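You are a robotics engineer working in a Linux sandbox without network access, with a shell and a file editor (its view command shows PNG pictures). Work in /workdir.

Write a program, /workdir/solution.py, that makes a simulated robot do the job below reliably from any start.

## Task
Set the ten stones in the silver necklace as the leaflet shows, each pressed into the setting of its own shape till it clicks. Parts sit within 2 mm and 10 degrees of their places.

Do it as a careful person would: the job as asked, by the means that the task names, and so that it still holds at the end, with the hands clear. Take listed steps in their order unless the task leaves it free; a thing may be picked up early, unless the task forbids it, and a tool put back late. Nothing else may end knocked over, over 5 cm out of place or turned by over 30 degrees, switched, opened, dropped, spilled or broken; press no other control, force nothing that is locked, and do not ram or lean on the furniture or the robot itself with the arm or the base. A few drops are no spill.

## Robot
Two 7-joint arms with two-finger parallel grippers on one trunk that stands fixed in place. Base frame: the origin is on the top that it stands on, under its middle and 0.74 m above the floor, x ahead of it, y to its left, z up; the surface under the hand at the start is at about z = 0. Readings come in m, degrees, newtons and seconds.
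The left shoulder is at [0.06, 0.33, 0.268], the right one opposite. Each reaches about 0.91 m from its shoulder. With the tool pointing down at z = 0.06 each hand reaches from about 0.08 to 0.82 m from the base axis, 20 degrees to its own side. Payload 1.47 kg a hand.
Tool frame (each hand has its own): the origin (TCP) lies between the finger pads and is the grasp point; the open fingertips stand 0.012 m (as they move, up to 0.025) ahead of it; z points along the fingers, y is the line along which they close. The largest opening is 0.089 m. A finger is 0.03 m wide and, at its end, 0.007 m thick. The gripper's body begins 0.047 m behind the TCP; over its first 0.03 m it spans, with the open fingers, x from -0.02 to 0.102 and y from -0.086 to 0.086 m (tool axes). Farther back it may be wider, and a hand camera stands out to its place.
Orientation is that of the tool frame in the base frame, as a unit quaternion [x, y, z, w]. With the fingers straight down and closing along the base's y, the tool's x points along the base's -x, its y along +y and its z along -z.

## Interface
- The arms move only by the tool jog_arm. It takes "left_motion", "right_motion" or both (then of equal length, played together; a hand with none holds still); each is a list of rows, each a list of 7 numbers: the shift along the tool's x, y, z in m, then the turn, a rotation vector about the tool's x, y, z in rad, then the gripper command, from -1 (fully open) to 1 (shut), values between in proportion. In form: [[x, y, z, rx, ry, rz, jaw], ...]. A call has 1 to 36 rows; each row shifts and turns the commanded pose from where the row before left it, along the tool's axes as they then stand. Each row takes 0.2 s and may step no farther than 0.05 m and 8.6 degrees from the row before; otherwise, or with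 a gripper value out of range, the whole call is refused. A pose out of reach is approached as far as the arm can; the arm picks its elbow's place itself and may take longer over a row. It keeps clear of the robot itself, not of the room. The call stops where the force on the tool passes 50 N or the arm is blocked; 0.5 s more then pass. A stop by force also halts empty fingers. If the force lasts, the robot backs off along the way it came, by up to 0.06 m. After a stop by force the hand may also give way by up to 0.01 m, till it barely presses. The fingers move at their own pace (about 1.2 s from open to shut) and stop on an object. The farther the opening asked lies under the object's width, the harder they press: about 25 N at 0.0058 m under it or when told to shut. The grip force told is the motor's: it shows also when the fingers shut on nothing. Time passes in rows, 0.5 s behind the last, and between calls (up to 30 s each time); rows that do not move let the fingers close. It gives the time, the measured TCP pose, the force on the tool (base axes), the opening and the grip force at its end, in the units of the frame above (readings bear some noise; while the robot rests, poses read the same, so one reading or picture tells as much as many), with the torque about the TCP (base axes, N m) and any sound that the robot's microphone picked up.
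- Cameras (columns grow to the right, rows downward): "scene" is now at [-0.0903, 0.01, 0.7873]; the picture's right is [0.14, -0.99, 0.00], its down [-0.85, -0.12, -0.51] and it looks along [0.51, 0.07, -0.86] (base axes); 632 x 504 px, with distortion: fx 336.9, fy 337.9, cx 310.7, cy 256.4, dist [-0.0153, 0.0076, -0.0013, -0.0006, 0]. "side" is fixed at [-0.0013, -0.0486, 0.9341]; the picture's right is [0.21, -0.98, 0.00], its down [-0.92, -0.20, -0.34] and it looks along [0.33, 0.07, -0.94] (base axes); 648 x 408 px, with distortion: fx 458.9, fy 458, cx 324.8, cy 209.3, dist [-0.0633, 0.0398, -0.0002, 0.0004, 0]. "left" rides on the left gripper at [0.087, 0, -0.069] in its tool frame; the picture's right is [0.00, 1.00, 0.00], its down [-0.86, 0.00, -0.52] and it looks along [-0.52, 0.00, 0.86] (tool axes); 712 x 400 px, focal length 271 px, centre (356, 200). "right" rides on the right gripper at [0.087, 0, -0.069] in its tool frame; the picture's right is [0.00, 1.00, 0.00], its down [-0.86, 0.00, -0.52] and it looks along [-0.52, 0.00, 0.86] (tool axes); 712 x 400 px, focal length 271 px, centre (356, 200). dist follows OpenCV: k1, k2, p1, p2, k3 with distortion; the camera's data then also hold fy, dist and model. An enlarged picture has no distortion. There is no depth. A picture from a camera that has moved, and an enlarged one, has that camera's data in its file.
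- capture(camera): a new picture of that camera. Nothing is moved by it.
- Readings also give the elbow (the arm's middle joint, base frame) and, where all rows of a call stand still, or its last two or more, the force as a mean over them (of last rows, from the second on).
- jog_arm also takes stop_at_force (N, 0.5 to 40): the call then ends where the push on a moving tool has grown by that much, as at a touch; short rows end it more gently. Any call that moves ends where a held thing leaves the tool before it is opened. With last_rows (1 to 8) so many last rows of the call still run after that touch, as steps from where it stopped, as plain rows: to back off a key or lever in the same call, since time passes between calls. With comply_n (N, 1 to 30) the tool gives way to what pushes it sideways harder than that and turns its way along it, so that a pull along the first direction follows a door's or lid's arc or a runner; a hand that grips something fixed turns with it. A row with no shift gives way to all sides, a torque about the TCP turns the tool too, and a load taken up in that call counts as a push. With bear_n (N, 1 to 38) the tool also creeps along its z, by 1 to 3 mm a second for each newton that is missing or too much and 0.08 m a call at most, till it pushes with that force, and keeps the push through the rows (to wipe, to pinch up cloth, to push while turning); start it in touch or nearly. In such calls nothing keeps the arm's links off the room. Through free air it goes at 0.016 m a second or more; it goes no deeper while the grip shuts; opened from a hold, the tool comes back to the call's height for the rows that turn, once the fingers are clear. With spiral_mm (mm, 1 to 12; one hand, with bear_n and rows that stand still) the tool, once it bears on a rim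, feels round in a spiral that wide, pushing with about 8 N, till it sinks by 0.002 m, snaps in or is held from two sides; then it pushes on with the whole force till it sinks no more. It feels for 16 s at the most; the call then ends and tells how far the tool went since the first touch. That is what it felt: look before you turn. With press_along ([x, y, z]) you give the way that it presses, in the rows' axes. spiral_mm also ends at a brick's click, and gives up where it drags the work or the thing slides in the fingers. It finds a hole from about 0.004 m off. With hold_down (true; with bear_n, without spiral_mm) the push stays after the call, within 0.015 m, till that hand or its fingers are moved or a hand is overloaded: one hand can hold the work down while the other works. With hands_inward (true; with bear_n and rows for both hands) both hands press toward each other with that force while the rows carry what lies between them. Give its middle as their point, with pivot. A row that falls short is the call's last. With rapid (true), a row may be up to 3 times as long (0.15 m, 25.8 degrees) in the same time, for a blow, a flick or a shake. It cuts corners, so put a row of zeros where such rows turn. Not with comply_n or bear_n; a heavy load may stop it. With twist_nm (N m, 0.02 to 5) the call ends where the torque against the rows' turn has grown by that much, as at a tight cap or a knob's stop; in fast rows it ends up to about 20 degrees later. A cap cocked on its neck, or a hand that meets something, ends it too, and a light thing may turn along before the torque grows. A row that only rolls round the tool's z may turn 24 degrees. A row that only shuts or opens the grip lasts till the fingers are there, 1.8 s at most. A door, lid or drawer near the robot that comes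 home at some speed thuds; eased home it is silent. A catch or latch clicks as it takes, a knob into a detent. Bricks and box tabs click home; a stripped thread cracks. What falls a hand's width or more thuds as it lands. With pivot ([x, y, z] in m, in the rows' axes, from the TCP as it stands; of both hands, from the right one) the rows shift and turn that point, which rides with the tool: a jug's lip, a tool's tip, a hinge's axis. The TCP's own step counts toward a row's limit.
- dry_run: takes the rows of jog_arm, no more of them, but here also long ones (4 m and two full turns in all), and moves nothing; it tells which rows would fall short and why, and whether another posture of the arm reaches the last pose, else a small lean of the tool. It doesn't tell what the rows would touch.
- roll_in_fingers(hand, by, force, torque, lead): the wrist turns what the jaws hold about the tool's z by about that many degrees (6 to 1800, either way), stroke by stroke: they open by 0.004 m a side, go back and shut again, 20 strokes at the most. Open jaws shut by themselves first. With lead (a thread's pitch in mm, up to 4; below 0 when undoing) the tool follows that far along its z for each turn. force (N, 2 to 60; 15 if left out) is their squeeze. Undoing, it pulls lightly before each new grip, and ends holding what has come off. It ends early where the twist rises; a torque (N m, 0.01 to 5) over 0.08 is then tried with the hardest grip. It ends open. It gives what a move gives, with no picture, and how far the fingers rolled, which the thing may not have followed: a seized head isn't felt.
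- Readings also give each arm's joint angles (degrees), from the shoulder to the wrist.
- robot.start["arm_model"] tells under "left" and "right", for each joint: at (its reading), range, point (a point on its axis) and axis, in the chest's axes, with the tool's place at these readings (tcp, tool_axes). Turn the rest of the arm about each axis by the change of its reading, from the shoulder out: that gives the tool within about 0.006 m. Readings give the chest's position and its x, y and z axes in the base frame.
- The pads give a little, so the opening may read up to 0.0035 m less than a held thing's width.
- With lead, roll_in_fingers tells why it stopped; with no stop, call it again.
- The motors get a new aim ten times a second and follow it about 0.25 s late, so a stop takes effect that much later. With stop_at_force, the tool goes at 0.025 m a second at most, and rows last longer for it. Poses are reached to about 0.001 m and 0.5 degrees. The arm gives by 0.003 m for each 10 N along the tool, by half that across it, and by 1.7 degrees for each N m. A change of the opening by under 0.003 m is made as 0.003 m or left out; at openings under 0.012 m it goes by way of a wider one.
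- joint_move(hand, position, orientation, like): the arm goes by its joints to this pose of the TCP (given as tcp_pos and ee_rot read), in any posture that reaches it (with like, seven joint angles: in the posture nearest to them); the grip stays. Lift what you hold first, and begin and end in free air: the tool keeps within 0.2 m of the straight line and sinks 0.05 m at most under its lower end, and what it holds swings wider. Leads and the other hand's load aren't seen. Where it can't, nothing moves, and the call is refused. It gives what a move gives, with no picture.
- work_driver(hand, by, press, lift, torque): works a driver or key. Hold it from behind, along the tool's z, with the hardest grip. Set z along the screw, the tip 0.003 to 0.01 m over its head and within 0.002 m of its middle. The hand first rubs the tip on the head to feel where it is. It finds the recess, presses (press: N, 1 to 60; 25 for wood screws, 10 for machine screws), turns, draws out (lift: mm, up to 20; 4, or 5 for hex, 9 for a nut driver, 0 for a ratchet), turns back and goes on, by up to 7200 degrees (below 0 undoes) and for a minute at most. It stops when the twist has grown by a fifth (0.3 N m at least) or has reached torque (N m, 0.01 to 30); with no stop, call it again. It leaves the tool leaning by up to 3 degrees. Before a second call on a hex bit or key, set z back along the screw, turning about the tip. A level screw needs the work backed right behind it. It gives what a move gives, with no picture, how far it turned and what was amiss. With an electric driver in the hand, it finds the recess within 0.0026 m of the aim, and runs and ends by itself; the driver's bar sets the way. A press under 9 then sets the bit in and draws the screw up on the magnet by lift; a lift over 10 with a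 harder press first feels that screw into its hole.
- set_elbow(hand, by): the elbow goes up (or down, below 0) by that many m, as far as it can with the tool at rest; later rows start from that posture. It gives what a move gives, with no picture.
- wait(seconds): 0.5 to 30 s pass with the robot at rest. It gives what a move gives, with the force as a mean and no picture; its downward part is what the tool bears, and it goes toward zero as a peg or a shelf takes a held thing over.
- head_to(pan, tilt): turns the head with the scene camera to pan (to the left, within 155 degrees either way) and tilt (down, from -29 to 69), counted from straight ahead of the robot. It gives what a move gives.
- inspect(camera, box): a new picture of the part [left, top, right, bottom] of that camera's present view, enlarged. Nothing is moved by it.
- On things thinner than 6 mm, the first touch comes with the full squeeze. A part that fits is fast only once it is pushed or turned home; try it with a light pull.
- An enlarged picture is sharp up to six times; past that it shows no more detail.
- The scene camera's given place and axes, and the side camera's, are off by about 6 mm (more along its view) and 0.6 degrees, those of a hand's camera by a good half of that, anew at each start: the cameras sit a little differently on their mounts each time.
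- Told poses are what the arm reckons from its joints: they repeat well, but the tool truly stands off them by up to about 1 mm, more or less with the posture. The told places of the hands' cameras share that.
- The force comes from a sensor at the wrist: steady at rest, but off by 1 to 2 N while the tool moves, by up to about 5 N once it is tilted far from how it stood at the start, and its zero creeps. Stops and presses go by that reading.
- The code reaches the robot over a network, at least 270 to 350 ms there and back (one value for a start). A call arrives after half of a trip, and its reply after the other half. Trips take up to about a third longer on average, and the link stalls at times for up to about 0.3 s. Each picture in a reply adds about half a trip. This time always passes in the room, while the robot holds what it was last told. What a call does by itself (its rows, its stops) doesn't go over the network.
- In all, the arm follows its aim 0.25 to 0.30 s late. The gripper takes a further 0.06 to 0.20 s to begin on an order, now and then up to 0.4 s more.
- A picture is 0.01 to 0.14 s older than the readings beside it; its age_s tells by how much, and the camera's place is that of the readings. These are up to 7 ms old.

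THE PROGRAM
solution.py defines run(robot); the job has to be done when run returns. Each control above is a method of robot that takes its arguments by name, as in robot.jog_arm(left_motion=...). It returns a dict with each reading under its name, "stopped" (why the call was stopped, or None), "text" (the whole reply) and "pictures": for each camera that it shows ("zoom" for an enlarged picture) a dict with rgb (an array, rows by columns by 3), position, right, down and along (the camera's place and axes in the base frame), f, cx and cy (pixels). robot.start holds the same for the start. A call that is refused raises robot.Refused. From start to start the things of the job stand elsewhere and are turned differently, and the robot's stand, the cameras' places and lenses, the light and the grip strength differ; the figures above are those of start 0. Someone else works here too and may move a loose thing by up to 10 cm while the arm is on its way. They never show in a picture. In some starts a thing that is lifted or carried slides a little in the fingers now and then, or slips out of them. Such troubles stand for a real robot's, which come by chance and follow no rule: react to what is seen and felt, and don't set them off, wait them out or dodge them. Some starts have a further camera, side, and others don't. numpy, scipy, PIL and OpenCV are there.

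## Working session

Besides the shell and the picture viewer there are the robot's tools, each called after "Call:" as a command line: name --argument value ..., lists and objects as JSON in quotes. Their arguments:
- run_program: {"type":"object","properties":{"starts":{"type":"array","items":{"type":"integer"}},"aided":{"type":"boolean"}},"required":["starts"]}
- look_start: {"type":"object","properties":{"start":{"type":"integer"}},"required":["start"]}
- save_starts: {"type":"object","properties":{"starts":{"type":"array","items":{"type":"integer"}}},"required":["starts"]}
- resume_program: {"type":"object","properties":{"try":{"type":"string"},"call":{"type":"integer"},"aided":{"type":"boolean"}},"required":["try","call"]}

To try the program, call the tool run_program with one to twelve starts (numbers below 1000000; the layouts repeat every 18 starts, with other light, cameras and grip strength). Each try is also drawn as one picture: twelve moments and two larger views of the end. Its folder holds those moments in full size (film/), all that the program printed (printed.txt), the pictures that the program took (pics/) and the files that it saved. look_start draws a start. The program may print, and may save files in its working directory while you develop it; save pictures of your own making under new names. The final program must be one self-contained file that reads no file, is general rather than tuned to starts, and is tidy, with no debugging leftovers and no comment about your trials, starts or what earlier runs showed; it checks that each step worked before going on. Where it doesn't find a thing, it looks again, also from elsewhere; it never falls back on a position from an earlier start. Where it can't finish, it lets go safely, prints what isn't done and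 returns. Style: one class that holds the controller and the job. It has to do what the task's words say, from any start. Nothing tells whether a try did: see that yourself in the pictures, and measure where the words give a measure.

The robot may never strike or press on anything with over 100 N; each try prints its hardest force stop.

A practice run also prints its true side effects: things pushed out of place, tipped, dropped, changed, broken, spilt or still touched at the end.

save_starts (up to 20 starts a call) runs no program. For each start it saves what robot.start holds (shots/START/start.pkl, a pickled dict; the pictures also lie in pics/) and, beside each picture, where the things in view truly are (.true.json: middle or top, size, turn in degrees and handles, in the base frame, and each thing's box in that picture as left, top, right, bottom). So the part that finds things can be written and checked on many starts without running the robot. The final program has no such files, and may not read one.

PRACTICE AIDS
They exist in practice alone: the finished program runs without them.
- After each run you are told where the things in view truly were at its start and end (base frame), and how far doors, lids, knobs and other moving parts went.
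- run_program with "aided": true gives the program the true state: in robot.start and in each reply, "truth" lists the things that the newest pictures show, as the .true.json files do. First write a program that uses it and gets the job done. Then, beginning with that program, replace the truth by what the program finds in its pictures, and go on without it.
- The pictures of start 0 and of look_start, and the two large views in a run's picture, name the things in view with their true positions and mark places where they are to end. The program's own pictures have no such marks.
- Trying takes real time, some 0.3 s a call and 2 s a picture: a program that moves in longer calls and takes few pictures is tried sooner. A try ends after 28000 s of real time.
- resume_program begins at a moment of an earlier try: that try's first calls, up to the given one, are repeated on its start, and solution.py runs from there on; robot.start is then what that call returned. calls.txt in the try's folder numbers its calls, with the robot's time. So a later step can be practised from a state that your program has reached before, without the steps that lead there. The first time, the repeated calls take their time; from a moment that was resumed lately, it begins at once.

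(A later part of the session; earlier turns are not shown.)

View /workdir/v/a.png

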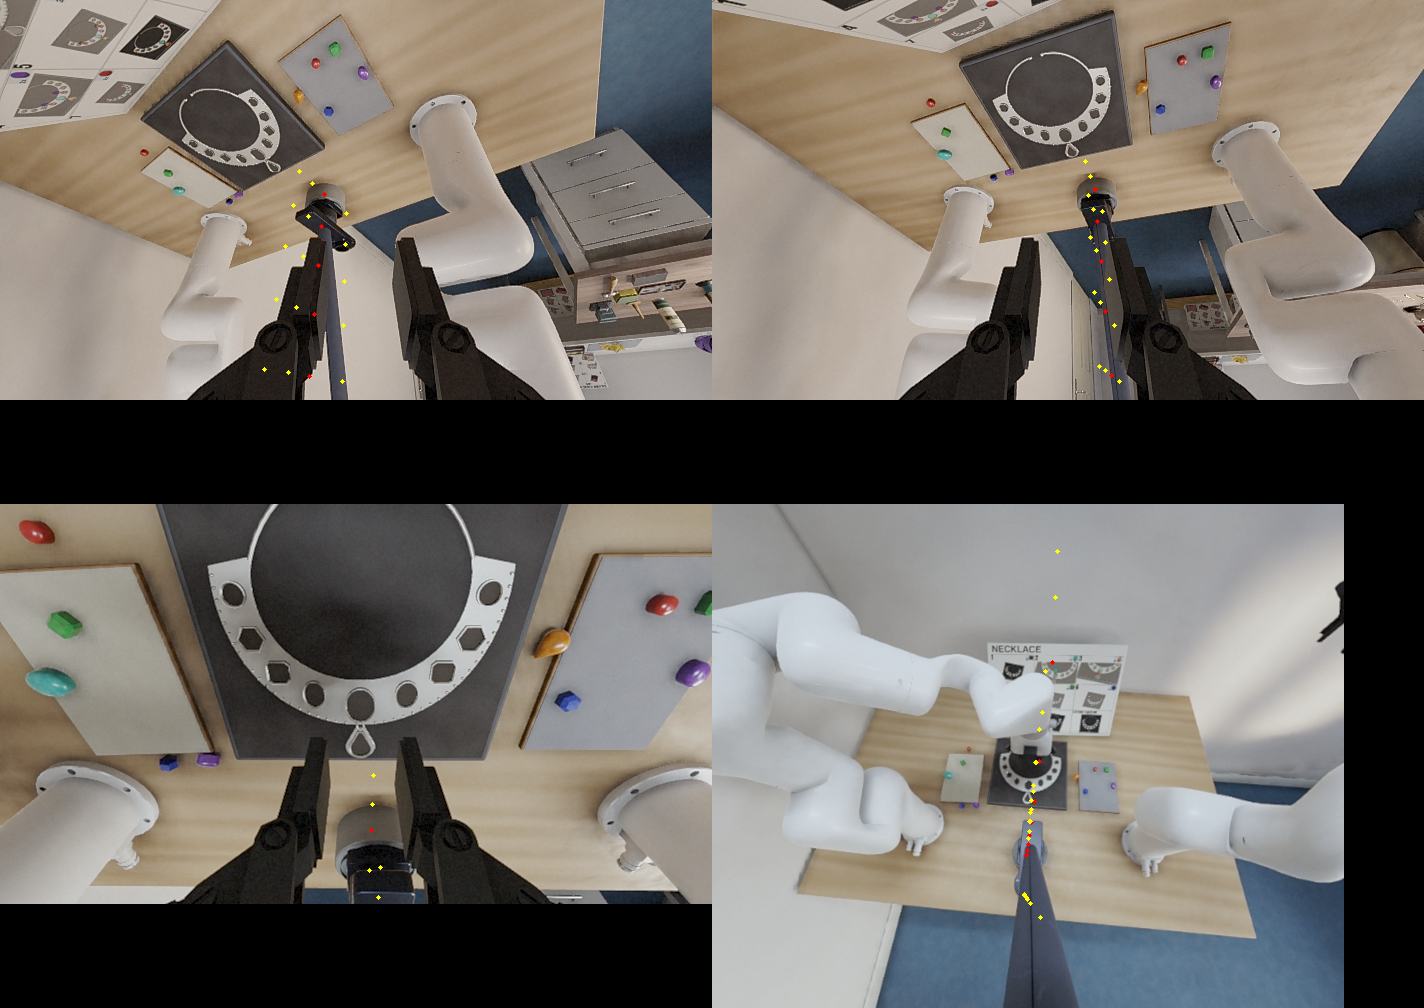

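```bash
cd /workdir; ls; wc -l parts/*.py; cat parts/00_head.py parts/10_motion.py
```

```text
__pycache__
build.sh
collect.py
dev.py
devrun.py
ed.py
fitneck.py
fits.pkl
job.py
kin.py
ksim.py
lg.sh
lib.py
mont.py
mounts.pkl
ortho.py
parts
pics
runs
shots
show.py
showd.py
solution.py
start0
t_cal.py
t_cal2.py
t_col.py
t_grasp.py
t_hand.py
t_hover.py
t_mast.py
t_plan.py
t_plan2.py
t_reach.py
t_shape.py
t_slide.py
t_slide2.py
t_st.py
t_sur.py
t_view.py
v
  149 parts/00_head.py
  212 parts/10_motion.py
   52 parts/20_camera.py
   55 parts/25_room.py
  158 parts/30_necklace.py
  166 parts/40_stones.py
   91 parts/45_survey.py
  152 parts/50_grasp.py
  123 parts/55_find.py
  214 parts/60_job.py
 1372 total
"""Sets ten stones in a silver necklace. Lengths are in metres and angles in radians."""
from types import SimpleNamespace as Record

import cv2
import numpy as np
from scipy.ndimage import gaussian_filter1d, map_coordinates
from scipy.optimize import least_squares
from scipy.spatial import ConvexHull
from scipy.spatial.transform import Rotation

MM = 1e-3
DEG = np.pi / 180
UP = np.array([0.0, 0.0, 1.0])
HANDS = ("right", "left")

# The gripper, in the tool frame.
FULL_OPENING = 0.0888
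TIP = 25.4 * MM
SHUT_TIP = 24.5 * MM
FINGER_HALF_WIDTH = 15 * MM
FINGER_THICKNESS = 7 * MM
CAMERA_PLACE = np.array([0.087, 0.0, -0.069])
TOOL_CORNERS = MM * np.array(
    [(x, side * y, z) for side in (1, -1) for x, y, z in (
        (14, 28, 24.5), (-14, 28, 24.5), (14, 64, -42), (-14, 64, -42), (-24, 60, -53),
        (60, 30, -47), (104, 28, -60), (112, 28, -100), (-55, 30, -85), (-55, 30, -122))])
TRAVEL_HEIGHT = 0.081
JAW_GAP = 3 * MM

ATTEMPTS = 14
PRESSING_FORCES = (27, 35)


def unit(vector):
    return vector / np.linalg.norm(vector, axis=-1, keepdims=True)


def turn(vector):
    """The rotation matrix of a rotation vector."""
    return Rotation.from_rotvec(vector).as_matrix()


def pointing_down(yaw, pitch=0.0):
    """Tool axes with the fingers down and the camera on the side that yaw points to; pitch raises that side."""
    return turn(yaw * UP) @ np.diag([1.0, -1.0, -1.0]) @ turn([0, pitch, 0])


def wrap(angle):
    return (angle + np.pi) % (2 * np.pi) - np.pi


def oval(long, short):
    angles = np.linspace(0, 2 * np.pi, 48, endpoint=False)
    return np.c_[long * np.cos(angles), short * np.sin(angles)]


def hull(points):
    """The corners of the convex hull, anticlockwise."""
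    return points[ConvexHull(points).vertices]


def spread(corners, count):
    """Evenly spaced points round a convex outline, and its outward normals there."""
    sides = np.roll(corners, -1, 0) - corners
    lengths = np.linalg.norm(sides, axis=1)
    ends = np.cumsum(lengths)
    along = (np.arange(count) + 0.5) * ends[-1] / count
    side = np.searchsorted(ends, along)
    points = corners[side] + sides[side] * (1 - (ends[side] - along) / lengths[side])[:, None]
    return points, unit(sides[side, ::-1] * [1, -1])


def kind_of_stone(name, outline, crown, peak, turns, colour, places):
    """A stone is a straight wall on a flat base, under a crown: rings (height, size) that shrink toward x = peak.

    Its x runs from the pendant to the clasp once it is set, and it looks the same after each of so many turns.
    Its colour is the logarithm of red and of blue over green."""
    outline, peak = hull(np.array(outline, float)) * MM, np.array([peak * MM, 0])
    rings = [(0, 1 - FOOT / np.abs(outline[:, 1]).max()), (FOOT, 1)] + [(z * MM, size) for z, size in crown]
    corners = np.vstack([np.c_[peak + size * (outline - peak), np.full(len(outline), z)] for z, size in rings])
    solid = ConvexHull(corners)
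    edges = []
    for face, neighbours in enumerate(solid.neighbors):
        for other in neighbours[neighbours > face]:
            start, end = corners[np.intersect1d(solid.simplices[face], solid.simplices[other])]
            faces, count = solid.equations[[face, other], :3], int(np.linalg.norm(end - start) / (1.2 * MM)) + 1
            if faces[0] @ faces[1] < 0.9999:
                edges += [(start + (end - start) * (i + 0.5) / count, (end - start) / count, *faces) for i in range(count)]
    middle = np.r_[(outline.min(0) + outline.max(0)) / 2, rings[-1][0] / 2]
    return Record(name=name, outline=outline, wall=rings[2][0], height=rings[-1][0], turns=turns,
                  colour=np.array(colour), corners=corners, faces=solid.equations, triangles=solid.simplices, edges=np.array(edges), middle=middle,
                  radius=np.linalg.norm(outline - middle[:2], axis=1).max(),
                  places=[np.array([x, y, 0]) * MM for x, y in places])


def dome(wall, height):
    return [(wall + up * (height - wall), size) for up, size in ((0, 1), (0.35, 0.91), (0.65, 0.74), (0.88, 0.46), (1, 0.12))]


# The stones in the leaflet's order, with the places of their settings on the necklace's board.
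FOOT = 0.3 * MM
KINDS = [
    kind_of_stone("turquoise", oval(15.5, 11.5), dome(7.6, 14), 0, 2, (-1.1, -0.03), [(-54.05, 0)]),
    kind_of_stone("amber", [*oval(9, 9), (17.7, 1), (17.7, -1)], dome(7.8, 13), 3, 1, (0.62, -1.5), [(-100.49, 0)]),
    kind_of_stone("amethyst", oval(11, 8), dome(8, 12), 0, 2, (0.65, 1.0), [(-43.17, 38.17), (-43.17, -38.17)]),
    kind_of_stone("jade", [(x * a, y * b) for x in (1, -1) for y in (1, -1) for a, b in ((8, 5.6), (5.6, 8))],
                  [(8, 1), (11, 0.62)], 0, 4, (-1.0, -0.9), [(-23.14, 64.77), (-23.14, -64.77)]),
    kind_of_stone("lapis", oval(9, 9)[4::8], [(8.3, 1), (12, 0.62)], 0, 6, (-0.4, 1.1), [(4.15, 81.38), (4.15, -81.38)]),
    kind_of_stone("carnelian", oval(7, 7), dome(8.2, 12), 0, 48, (1.5, -0.25), [(35.3, 87.2), (35.3, -87.2)]),
]

# The necklace on its board: the collar lies between two ellipses, given by their middles and half axes.
BOARD_HALF = np.array([122.5, 125]) * MM
COLLAR_EDGES = MM * np.array([[(36.0, 0), (67.05, 74.02)], [(31.46, 0), (106.36, 101.82)]])
BOARD_TOP = 20 * MM
COLLAR_TOP = 21 * MM
SEAT = 22.8 * MM
RIM_TOP = 24.8 * MM
PAD_HALF = np.array([87.5, 62.5]) * MM
PAD_TOP = 8 * MM
LEVELS = np.array([0, PAD_TOP, BOARD_TOP, SEAT])
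RESTING_PLACES = MM * np.array([(30, 0, 0), (12, 35, 0), (12, -35, 0), (55, 32, 0), (55, -32, 0)]) + BOARD_TOP * UP
SQUARE = np.array([[1, 1], [-1, 1], [-1, -1], [1, -1]])


class Setback(Exception):
    """A step did not work; the job looks again and goes on from what it finds."""


class NecklaceSetter:
    def __init__(self, robot):
        self.robot = robot
        self.state = robot.start
        self.arms = {hand: self.read_arm(hand) for hand in HANDS}
        self.aim = {hand: self.pose(hand) for hand in HANDS}
        self.opening = dict.fromkeys(HANDS, FULL_OPENING)
        self.mount = {}
        self.white = {}
        self.busy_hand = None
        self.room = None
        self.necklace = None
        self.pads = {}
        self.spots = []
        self.parked = {}
        self.held = None
        self.clicks = 0
        self.settings = [Record(kind=kind, place=place, filled=False, done=False, presses=0)
                         for kind in KINDS for place in kind.places]

    # ------------------------------------------------------------------ kinematics

    def read_arm(self, hand):
        model = self.state["arm_model"][hand]
        chest, origin = np.array(self.state["chest axes"]).T, np.array(self.state["chest position"])
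        axes = unit(np.array(model["axis"]) @ chest.T)
        return Record(
            at=np.radians(model["at"]), limits=np.radians(model["range"]), axes=axes,
            skew=np.array([np.cross(np.eye(3), axis) for axis in axes]),
            points=np.array(model["point"]) @ chest.T + origin, tcp=chest @ model["tcp"] + origin,
            tool=Rotation.from_matrix(chest @ np.array(model["tool_axes"]).T).as_matrix())

    def pose(self, hand):
        return np.array(self.state[hand + "_tcp_pos"]), Rotation.from_quat(self.state[hand + "_ee_rot"]).as_matrix()

    def joints(self, hand):
        return np.radians(self.state[hand + "_joint angles"])

    def forward(self, hand, postures):
        """For each posture: the tool's place and axes, and a point and the axis of each joint."""
        arm = self.arms[hand]
        change = (np.atleast_2d(postures) - arm.at)[..., None, None]
        count = len(change)
        rotation, shift = np.tile(np.eye(3), (count, 1, 1)), np.zeros((count, 3))
        points, axes = np.zeros((2, count, 7, 3))
        for i, skew in enumerate(arm.skew):
            points[:, i], axes[:, i] = rotation @ arm.points[i] + shift, rotation @ arm.axes[i]
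            rotation = rotation @ (np.eye(3) + np.sin(change[:, i]) * skew + (1 - np.cos(change[:, i])) * (skew @ skew))
            shift = points[:, i] - rotation @ arm.points[i]
        return rotation @ arm.tcp + shift, rotation @ arm.tool, points, axes

    def inverse(self, hand, places, tools, seeds):
        """Postures near the seeds that reach the poses, and which of them truly do."""
        postures = np.array(seeds, float, ndmin=2)
        low, high = self.arms[hand].limits.T
        for _ in range(20):
            place, tool, points, axes = self.forward(hand, postures)
            miss = np.hstack([places - place, 0.3 * Rotation.from_matrix(tools @ tool.transpose(0, 2, 1)).as_rotvec()])
            jacobian = np.concatenate([np.cross(axes, place[:, None] - points), 0.3 * axes], 2)
            damped = jacobian.transpose(0, 2, 1) @ jacobian + 1e-4 * np.eye(6)
            step = (jacobian @ np.linalg.solve(damped, miss[..., None]))[..., 0]
            postures += step / np.maximum(1, np.abs(step).max(1, keepdims=True) / 0.5)
            postures[:, :6] = np.clip(postures[:, :6], low[:6] + 15 * DEG, high[:6] - 15 * DEG)
        return postures, np.linalg.norm(miss, axis=1) < 0.5 * MM

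    def body(self, hand, postures):
        """The moving part of the arm as balls: their middles for each posture, and their radii."""
        place, tool, points, axes = self.forward(hand, postures)
        shoulder, upper, elbow, wrist, flange = (points[:, i] for i in (1, 2, 3, 5, 6))
        bend = wrist + axes[:, 4] * ((elbow - wrist) * axes[:, 4]).sum(1, keepdims=True)
        balls = [((shoulder + upper) / 2, 0.08), (upper, 0.08), (elbow, 0.095), (bend, 0.08),
                 ((2 * bend + wrist) / 3, 0.065), ((bend + 2 * wrist) / 3, 0.065), (wrist, 0.08),
                 (flange - 0.097 * tool[..., 2], 0.06), (flange, 0.048)]
        middles = np.concatenate([np.stack([middle for middle, _ in balls], 1),
                                  place[:, None] + TOOL_CORNERS @ tool.transpose(0, 2, 1)], 1)
        return middles, np.r_[[radius for _, radius in balls], np.zeros(len(TOOL_CORNERS))]

    def clearance(self, hand, postures):
        """For each posture, the room that is left beyond the safety margins."""
        middles, radii = self.body(hand, postures)
        x, y, z = np.moveaxis(middles, 2, 0)
        link = radii > 0
        ahead = self.room.leaflet_foot - middles[..., :2] @ self.room.leaflet_normal
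        leaflet = np.maximum(0.88 * (ahead + 0.53 * z), z - 0.275)
        gaps = [self.room.wall - y - 0.025, ahead + 0.19, leaflet - 0.008 - 0.012 * link,
                np.where(link, z - 0.04, 1.0), np.hypot(x - np.clip(x, -0.1, 0.03), y) - 0.085]
        for name, arm in self.arms.items():
            column = np.maximum(np.hypot(x - arm.points[0, 0], y - arm.points[0, 1]) - 0.085, z - 0.36)
            gaps.append(np.where((name != hand) | (np.arange(len(radii)) > 5), column, 1.0))
            if name != hand:
                others, sizes = self.body(name, self.parked.get(name, self.joints(name)))
                apart = np.linalg.norm(middles[:, :, None] - others[0], axis=3) - sizes
                gaps.append(apart.min(2) - 0.04)
        return (np.min(gaps, 0) - radii).min(1)

    def strain(self, hand, postures):
        """How awkward each posture is; infinite where it is not safe."""
        limits = self.arms[hand].limits
        reach = (postures - limits.mean(1)) / (np.diff(limits)[:, 0] / 2)
        room = self.clearance(hand, postures)
        cost = (2 * (reach ** 6).sum(1) + 0.15 * postures[:, 2] ** 2 + 0.15 * postures[:, 4] ** 2
                + 2 * np.maximum(0, 35 * DEG - postures[:, 3]) + 0.5 * np.maximum(0, 1 - room / 0.03))
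        return np.where((room > 0) & (np.abs(postures[:, 6]) < 150 * DEG), cost, np.inf)

    def postures_for(self, hand, poses):
        """The best posture for each pose, and what it costs to go there."""
        places, tools = (np.array(part) for part in zip(*poses))
        arm, now = self.arms[hand], self.joints(hand)
        offset = places - arm.points[0]
        bearing = np.arctan2(offset[:, 1], offset[:, 0])
        swivels = np.radians([-75, -50, -25, 0, 25, 50, 75])
        seeds = np.tile([0, -10 * DEG, 0, 110 * DEG, 0, 80 * DEG, 0], (len(poses), len(swivels) + 1, 1))
        seeds[:, 1:, 0] = arm.axes[0, 2] * bearing[:, None] - swivels
        seeds[:, 1:, 2] = swivels
        seeds[:, 0] = now
        each = seeds.shape[1]
        postures, reached = self.inverse(hand, places.repeat(each, 0), tools.repeat(each, 0), seeds.reshape(-1, 7))
        postures[:, 6] = wrap(postures[:, 6])
        way = np.linalg.norm((postures - now) * [1, 1, 1, 1, 0.7, 0.7, 0.4], axis=1)
        cost = np.where(reached, self.strain(hand, postures) + 0.5 * way, np.inf).reshape(-1, each)
        best = cost.argmin(1) + each * np.arange(len(poses))
        return postures[best], cost.min(1)

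    def leg(self, hand, start, end):
        """Short joint moves that lead from one posture to another clear of everything, or None."""
        count = int(np.abs(end - start)[:6].max() / (30 * DEG)) + 1
        stops = np.linspace(start, end, count + 1)
        places, tools = self.forward(hand, stops)[:2]
        places[:, 2] = np.linspace(places[0, 2], places[-1, 2], count + 1)
        level, reached = self.inverse(hand, places, tools, stops)
        stops[reached] = level[reached]
        path = np.concatenate([np.linspace(a, b, 16) for a, b in zip(stops, stops[1:])])
        room = self.clearance(hand, path)
        middles, radii = self.body(hand, path)
        lowest = (middles[..., 2] - radii).min(1)
        if room.min() < min(room[0], 0) - 4 * MM or lowest.min() < min(lowest[0] - MM, 0.046):
            return None
        return list(stops[1:])

    def route(self, hand, goal):
        """A way to a posture: straight, or else over postures that are drawn in and up."""
        now = self.joints(hand)
        straight = self.leg(hand, now, goal)
        if straight:
            return straight
        for lift, draw in ((0.03, 0), (0.06, 0.05), (0.12, 0.1), (0.25, 0.05), (0.3, 0.15)):
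            places, tools = self.forward(hand, [now, goal])[:2]
            places += lift * UP + draw * unit(np.array([0.2, 0, 0]) - places * [1, 0.3, 0])
            (out, back), reached = self.inverse(hand, places, tools, [now, goal])
            if reached.all():
                legs = [self.leg(hand, a, b) for a, b in ((now, out), (out, back), (back, goal))]
                if all(legs):
                    return sum(legs, [])
        return None

    # ---------------------------------------------------------------------- moving

    def travel(self, hand, poses, penalties=0.0):
        """Goes through free air to the handiest of the poses, or above it if it is low, and tells which one."""
        postures, cost = self.postures_for(hand, poses)
        cost = cost + penalties
        for index in np.argsort(cost)[:min(8, np.isfinite(cost).sum())]:
            place, tool = poses[index]
            place = np.r_[place[:2], max(place[2], TRAVEL_HEIGHT)]
            posture, reached = self.inverse(hand, place, tool, postures[index])
            stops = self.route(hand, posture[0]) if reached[0] else None
            if stops and self.follow(hand, stops, (place, tool)):
                return index
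        raise Setback(f"the {hand} arm finds no free way")

    def follow(self, hand, stops, goal):
        poses = list(zip(*self.forward(hand, stops)[:2]))
        poses[-1] = goal
        for posture, (place, tool) in zip(stops, poses):
            try:
                self.state = self.robot.joint_move(
                    hand=hand, position=place.tolist(), orientation=Rotation.from_matrix(tool).as_quat().tolist(),
                    like=np.degrees(posture).tolist())
            except self.robot.Refused:
                return False
            self.aim[hand] = self.pose(hand) if self.state["stopped"] else (place, tool)
            if self.state["stopped"]:
                raise Setback(f"the {hand} arm was stopped: {self.state['stopped']}")
        return True

    def jog(self, hand, rows, **options):
        jaw = float(np.clip(1 - 2 * self.opening[hand] / FULL_OPENING, -1, 1))
        rows = [[*map(float, row), jaw] for row in rows]
        self.state = self.robot.jog_arm(**{hand + "_motion": rows}, **options)
        self.clicks += any("heard" in line and ("snap" in line or "click" in line)
                           for line in self.state["text"].splitlines())
        return self.state["stopped"]

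    def glide(self, hand, place, tool=None, step=0.03, **options):
        """A short straight move. Tells why it was stopped, if it was."""
        start, facing = self.aim[hand]
        tool = facing if tool is None else tool
        spin = Rotation.from_matrix(facing.T @ tool).as_rotvec()
        count = min(int(max(np.linalg.norm(place - start) / step, np.linalg.norm(spin) / (7 * DEG))) + 1, 36)
        rows = [[*(facing @ turn(spin * i / count)).T @ (place - start) / count, *spin / count] for i in range(count)]
        stopped = self.jog(hand, rows, **options)
        self.aim[hand] = self.pose(hand) if stopped else (np.array(place), tool)
        return stopped

    def steer(self, hand, place, tool=None, force=3):
        """A slow move that makes up for the tool's lag behind its aim. Tells if it ended at a touch."""
        lag = (self.aim[hand][0] - self.pose(hand)[0]) * [1, 1, 0]
        return self.glide(hand, place + lag, tool, step=4 * MM, stop_at_force=force)

    def rise(self, hand):
        place = self.aim[hand][0]
        if place[2] < TRAVEL_HEIGHT:
            self.glide(hand, np.r_[place[:2], TRAVEL_HEIGHT], step=0.012)

    def set_opening(self, hand, opening):
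        self.opening[hand] = opening
        self.jog(hand, np.zeros((1, 6)))

    def park(self, hand):
        """Takes the hand up and to its own side, out of the other's way and of the head's view."""
        side = np.sign(self.arms[hand].points[0, 1])
        spots = [(0.33, side * y, z) for y in (0.5, 0.42, 0.36) for z in (0.5, 0.42)]
        poses = [(np.array(spot), pointing_down(yaw)) for spot in spots for yaw in np.radians([-45, 0, 45])]
        self.travel(hand, poses, np.array([-10 * abs(place[1]) - 3 * place[2] for place, _ in poses]))
        self.parked[hand] = self.joints(hand)

    def use(self, hand):
        """Makes this hand the working one and parks the other."""
        if self.busy_hand not in (None, hand):
            self.park(self.busy_hand)
        self.busy_hand = hand
```

```bash
cd /workdir; cat parts/20_camera.py parts/25_room.py parts/30_necklace.py
```

```text
    # --------------------------------------------------------------------- cameras

    def view(self, picture, hand=None):
        """A picture with its camera's data; a hand camera's place is corrected by its measured mount."""
        axes = Rotation.from_matrix(np.array([picture["right"], picture["down"], picture["along"]]).T).as_matrix()
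        view = Record(rgb=np.asarray(picture["rgb"]), told=(np.array(picture["position"]), axes), hand=hand,
                      focal=np.array([picture["f"], picture.get("fy", picture["f"])]),
                      centre=np.array([picture["cx"], picture["cy"]]), dist=picture.get("dist"))
        if hand:
            view.grip, view.opening = self.pose(hand), self.state[hand + "_width"]
        return self.mounted(view, self.mount.get(hand, np.zeros(6)))

    @staticmethod
    def mounted(view, mount):
        place, axes = view.told
        view.place, view.axes = place + axes @ mount[:3], axes @ turn(mount[3:])
        return view

    @staticmethod
    def project(view, points):
        """Pixel columns and rows of points; the middle of the first pixel is (0, 0)."""
        local = (points - view.place) @ view.axes
        flat = local[..., :2] / np.maximum(local[..., 2:], 1e-3)
        if view.dist is not None:
            k1, k2, p1, p2, k3 = view.dist
            x, y = np.moveaxis(flat, -1, 0)
            r = np.minimum(x * x + y * y, 2.5)
            flat = flat * (1 + k1 * r + k2 * r ** 2 + k3 * r ** 3)[..., None] + np.stack(
                [2 * p1 * x * y + p2 * (r + 2 * x * x), p1 * (r + 2 * y * y) + 2 * p2 * x * y], -1)
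        return view.centre + view.focal * flat - 0.5

    @staticmethod
    def rays(view, pixels):
        flat = (np.asarray(pixels) + 0.5 - view.centre) / view.focal
        return unit(np.concatenate([flat, np.ones_like(flat[..., :1])], -1) @ view.axes.T)

    def look(self, camera, middle, size):
        """An enlarged picture that shows a box of this size around a point."""
        hand = camera if camera in HANDS else None
        whole = self.view(self.robot.start["pictures"][camera], hand)
        if hand:
            place, tool = self.pose(hand)
            start_tool = Rotation.from_quat(self.robot.start[hand + "_ee_rot"]).as_matrix()
            whole.told = place + tool @ CAMERA_PLACE, tool @ start_tool.T @ whole.told[1]
            self.mounted(whole, self.mount.get(hand, np.zeros(6)))
        corners = self.project(whole, middle + np.array(size) * (np.indices((2, 2, 2)).reshape(3, -1).T - 0.5))
        frame = np.array(whole.rgb.shape[1::-1])
        half = frame / 2 * np.clip((np.ptp(corners, axis=0) / frame).max(), 1 / 6, 1)
        centre = np.clip((corners.min(0) + corners.max(0)) / 2, half, frame - half)
        box = np.round([*(centre - half), *(centre + half)]).astype(int).tolist()
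        return self.view(self.robot.inspect(camera=camera, box=box)["pictures"]["zoom"], hand)

    # -------------------------------------------------------------- what is around

    @staticmethod
    def outside(slab, points):
        """How far points lie outside a slab, seen from above; below zero inside it."""
        beyond = np.abs((points[..., :2] - slab.middle) @ turn(slab.yaw * UP)[:2, :2]) - slab.half
        return np.linalg.norm(np.maximum(beyond, 0), axis=-1) + np.minimum(beyond.max(-1), 0)

    def slabs(self):
        return [self.necklace, *self.pads.values()]

    def ground(self, points):
        """The height of the table, pad or board under points."""
        return np.max([np.where(self.outside(slab, points) < 0, slab.top, 0) for slab in self.slabs()], 0)

    def relief(self, middle, margin, spots):
        """A function that tells how high the things within a margin of points stand, these loose stones too."""
        def outline(slab, corners):
            return slab.middle + corners @ turn(slab.yaw * UP)[:2, :2].T
        shapes = [(slab.top, outline(slab, slab.half * SQUARE)) for slab in self.slabs()]
        shapes += [(spot.at[2] + 9 * MM, spot.at[:2] + oval(1, 1) * (spot.kind.radius + 2 * MM)) for spot in spots]
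        for setting in self.settings:
            edge = setting.kind.outline
            shapes.append((RIM_TOP, outline(self.necklace, setting.place[:2] + edge + 2 * MM * unit(edge))))
            if setting.filled:
                shapes.append((SEAT + setting.kind.height, outline(self.necklace, setting.place[:2] + edge)))
        cell = max(0.5 * MM, margin / 8)
        half = round(0.2 / cell)
        heights = np.zeros((2 * half + 1,) * 2, np.float32)
        for top, corners in sorted(shapes, key=lambda shape: shape[0]):
            cv2.fillConvexPoly(heights, np.round((corners - middle[:2]) / cell + half).astype(np.int32), float(top))
        heights = cv2.dilate(heights, cv2.getStructuringElement(cv2.MORPH_ELLIPSE, (2 * round(margin / cell) + 1,) * 2))

        def height(points):
            cells = np.clip(((points[..., :2] - middle[:2]) / cell + half + 0.5).astype(int), 0, 2 * half)
            return heights[cells[..., 1], cells[..., 0]]
        return height

    def stand_by(self, hand, target, offsets, penalty=None, height=TRAVEL_HEIGHT):
        """Hovers upright so that the target lies at one of the offsets, given along the tool's x and y."""
        poses = []
        for tool in map(pointing_down, np.arange(0, 360, 15) * DEG):
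            poses += [(np.r_[target[:2] - tool[:2, :2] @ offset, height], tool) for offset in offsets]
        penalties = np.array([penalty(place + tool @ CAMERA_PLACE) for place, tool in poses]) if penalty else 0.0
        self.travel(hand, poses, penalties)

    def side_view(self, hand, target, earlier):
        """Goes to see a stone from the side: past the board and pads, and across the earlier side views."""
        def penalty(camera):
            line = target + np.linspace(0.008, 0.04, 17)[:, None] * unit(camera - target) - 0.006 * UP
            hidden = np.maximum(self.ground(line) - line[:, 2], 0).max()
            bearing = unit((camera - target)[:2])
            return 250 * hidden + sum(4 * (bearing @ unit((view.place - target)[:2])) ** 2 for view in earlier)
        self.stand_by(hand, target, [(-0.04, 0.125), (-0.04, -0.125)], penalty)

    # ---------------------------------------------------------------- the necklace

    def from_above(self, view, image, middle, reach, cell, height, fill=0):
        """An image redrawn on a level plane; rows run along x and columns along y. Also gives the cells' places."""
        steps = np.arange(-round(reach / cell), round(reach / cell) + 1) * cell
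        grid = np.stack(np.meshgrid(middle[0] + steps, middle[1] + steps, [height], indexing="ij"), -1)[:, :, 0]
        pixels = self.project(view, grid).astype(np.float32)
        return cv2.remap(image.astype(np.float32), pixels, None, cv2.INTER_LINEAR, borderValue=(fill,) * 3), grid

    @staticmethod
    def best_match(image, grid, pattern, yaws, allowed=True):
        """Where and how turned the image is highest on a pattern's +1 parts and lowest on its -1 parts."""
        cell = grid[1, 0, 0] - grid[0, 0, 0]
        steps = np.arange(-round(0.13 / cell), round(0.13 / cell) + 1) * cell
        points = np.stack(np.meshgrid(steps, steps, indexing="ij"), -1)
        found = []
        for yaw in yaws:
            signs = pattern(points @ turn(yaw * UP)[:2, :2])
            weights = (signs > 0) / np.sum(signs > 0) - (signs < 0) / np.sum(signs < 0)
            score = np.where(allowed, cv2.filter2D(image, -1, weights, borderType=cv2.BORDER_CONSTANT), -np.inf)
            at = np.unravel_index(score.argmax(), score.shape)
            found.append((score[at], grid[at][:2], yaw))
        return max(found, key=lambda match: match[0])

    @staticmethod
    def collar_pattern(points):
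        inner, outer = (np.linalg.norm((points - middle) / half, axis=-1) for middle, half in COLLAR_EDGES)
        collar = (inner > 1) & (outer < 1) & (points[..., 0] < 0.04)
        for kind in KINDS:
            for place in kind.places:
                collar &= np.linalg.norm((points - place[:2]) / np.abs(kind.outline).max(0), axis=-1) > 1.1
        board = ((inner < 1) | (outer > 1)) & (inner > 0.7) & (outer < 1.2) & (points[..., 0] < 0.04)
        return 1 * collar - 1 * board

    def match_necklace(self, view, middle, reach, cell, yaws):
        """The necklace as a bright collar on a dark board, to within about one cell."""
        grey, grid = self.from_above(view, view.rgb.mean(2), middle, reach + 0.13, cell, COLLAR_TOP, np.nan)
        level = np.nan_to_num(np.clip(np.log((grey + 5) / np.nanmean(grey + 5)), -0.6, 0.4))
        allowed = np.abs(grid[..., :2] - middle[:2]).max(-1) <= reach
        score, middle, yaw = self.best_match(level, grid, self.collar_pattern, yaws, allowed)
        if score < 0.25:
            raise Setback("the necklace is not in view")
        return Record(middle=middle, yaw=yaw, half=BOARD_HALF, top=BOARD_TOP, rise=0.0)

    @staticmethod
    def placed(slab, points):
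        return points @ turn(slab.yaw * UP).T + [*slab.middle, slab.rise]

    @staticmethod
    def moved(slab, change):
        return Record(**{**vars(slab), "middle": slab.middle + change[:2], "rise": slab.rise + change[2],
                         "yaw": slab.yaw + change[3]})

    def behind_gripper(self, view, points):
        """Which points the fingers, or what they hold, hide from a hand's camera."""
        if view.hand is None:
            return np.zeros(len(points), bool)
        place, tool = view.grip
        camera, ends = (view.place - place) @ tool, (points - place) @ tool
        line = camera + np.linspace(0.3, 1, 40)[:, None, None] * (ends - camera)
        x, y, z = np.moveaxis(line, -1, 0)
        width = view.opening / 2 + 0.009 + np.clip(0.6 * (0.018 - z), 0, 0.06)
        return ((np.abs(x) < 0.02) & (np.abs(y) < width) & (z < TIP + 0.006)).any(0)

    def find_edges(self, view, image, points, outward, reach, least):
        """Near each point of an outline, the place where the image rises most steeply outward."""
        pixels = self.project(view, points)
        along = self.project(view, points + 0.1 * MM * np.cross(UP, outward)) - pixels
        across = self.project(view, points + 0.1 * MM * outward) - pixels
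        normals = unit(along[:, ::-1] * [1, -1])
        normals *= np.sign((normals * across).sum(1, keepdims=True))
        span = max(3, reach * np.median(np.linalg.norm(along, axis=1)) / (0.1 * MM))
        steps = np.arange(-span, span, 0.25)
        lines = pixels[:, None] + steps[:, None] * normals[:, None]
        slope = gaussian_filter1d(map_coordinates(image, lines.T[::-1], order=1).T, 4, axis=1, order=1) * 4
        best = slope.argmax(1)
        found = ((lines > 0) & (lines < np.array(image.shape[::-1]) - 1)).all((1, 2))
        found &= (slope.max(1) > least) & (best > 1) & (best < len(steps) - 2) & ~self.behind_gripper(view, points)
        return found, (pixels + steps[best, None] * normals)[found], normals[found]

    def necklace_edges(self, view, necklace, reach):
        """The collar's edges and the empty settings' mouths: model points, pixels and normals."""
        camera = (view.place - [*necklace.middle, 0]) @ turn(necklace.yaw * UP)
        points, outward = [], []
        for (middle, half), sign in zip(COLLAR_EDGES, (1, -1)):
            edge, normals = spread(oval(*half), 140)
            angles = np.arctan2(*(edge / half).T[::-1])
            keep = (np.abs(angles) > 88 * DEG) & (np.abs(angles) < 174 * DEG)
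            points += [np.c_[half * np.c_[np.cos(angles), np.sin(angles)] + middle, np.full(140, COLLAR_TOP)][keep]]
            outward += [np.c_[sign * normals, np.zeros(140)][keep]]
        for setting in self.settings:
            if not setting.filled:
                edge, normals = (np.c_[part, np.zeros(24)] for part in spread(setting.kind.outline, 24))
                sight = setting.place + edge + RIM_TOP * UP - camera
                facing = (sight * normals).sum(1, keepdims=True) / -sight[:, 2:]
                lip = np.where(facing > 0, 0.3 * MM * normals - 1.34 * MM * UP, 0.9 * MM * normals)
                keep = np.abs(facing[:, 0]) > 0.45
                points += [(setting.place + edge + RIM_TOP * UP + lip)[keep]]
                outward += [normals[keep]]
        points, outward = np.vstack(points), np.vstack(outward) @ turn(necklace.yaw * UP).T
        brightness = np.log(cv2.GaussianBlur(view.rgb.mean(2), (0, 0), 0.7) + 40)
        found, pixels, normals = self.find_edges(view, brightness, self.placed(necklace, points), outward, reach, 0.04)
        return points[found], pixels, normals

    def edge_misses(self, view, slab, edges):
        """How many pixels the model lies off the edges, less the little that blur shifts them all."""
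        points, pixels, normals = edges
        misses = ((self.project(view, self.placed(slab, points)) - pixels) * normals).sum(1)
        return misses - np.clip(np.clip(misses, -1, 2).sum() / max(len(misses), 1), 0, 0.8)

    def fit_slab(self, view, slab, find, reaches, doubt):
        """Shifts and turns a slab till its edges lie on those in the picture. Also gives the edges that agree."""
        change = np.zeros(4)
        for reach in reaches:
            edges = find(view, self.moved(slab, change), reach)
            change = least_squares(
                lambda guess: np.r_[self.edge_misses(view, self.moved(slab, guess), edges), guess / doubt],
                change, loss="soft_l1", f_scale=0.5, x_scale=doubt, max_nfev=20).x
        slab = self.moved(slab, change)
        agree = np.abs(self.edge_misses(view, slab, edges)) < 1.5
        return slab, tuple(part[agree] for part in edges)

    def fit_necklace(self, view, reach):
        """The necklace as a hand's camera sees it, searched for this far from where it was last."""
        yaws = self.necklace.yaw + np.linspace(-1, 1, 2 * int(reach / 0.004) + 1) * min(4 * reach, 0.7)
        rough = self.match_necklace(view, self.necklace.middle, reach, 1.5 * MM, yaws)
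        necklace, edges = self.fit_slab(view, rough, self.necklace_edges, np.array([3, 2, 1, 0.6]) * MM,
                                        np.array([5 * MM, 5 * MM, 3 * MM, 3 * DEG]))
        if len(edges[0]) < 40:
            raise Setback("the necklace's edges are not clear")
        return necklace, edges

    def solve_mount(self, views):
        """How a hand's camera truly sits on its mount, and the necklace's place, from several views of it."""
        fits = [self.fit_necklace(view, 0.03) for view in views]
        first = self.moved(fits[0][0], [0, 0, -fits[0][0].rise, 0])
        doubt = np.r_[[4 * MM] * 3, [0.4 * DEG] * 3, 0.02, 0.02, 0.3 * MM, 0.1,
                      [0.15 * MM, 0.15 * MM, 0.15 * MM, 0.05 * DEG] * len(views)]

        def misses(guess):
            return np.concatenate([guess / doubt] + [
                0.3 * self.edge_misses(self.mounted(view, guess[:6]), self.moved(first, guess[6:10] + slack), edges)
                for view, (_, edges), slack in zip(views, fits, guess[10:].reshape(-1, 4))])
        solved = least_squares(misses, np.zeros(len(doubt)), x_scale=doubt, max_nfev=20)
        if np.median(np.abs(solved.fun[len(doubt):])) > 0.2:
            raise Setback("the views of the necklace do not agree")
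        return solved.x[:6], self.moved(first, solved.x[6:10])

    def measure_white(self, view):
        """The colour cast of a camera, from the silver of the collar."""
        points = np.mgrid[-0.08:0.04:0.003, -0.11:0.11:0.003].reshape(2, -1).T
        points = points[self.collar_pattern(points) > 0]
        pixels = self.project(view, self.placed(self.necklace, np.c_[points, np.full(len(points), COLLAR_TOP)]))
        pixels = pixels[((pixels >= 0) & (pixels < view.rgb.shape[1::-1])).all(1)].astype(int)
        colours = view.rgb[pixels[:, 1], pixels[:, 0]]
        silver = np.median(colours[colours.sum(1) >= np.median(colours.sum(1))], 0)
        self.white[view.hand] = silver / silver[1]
```

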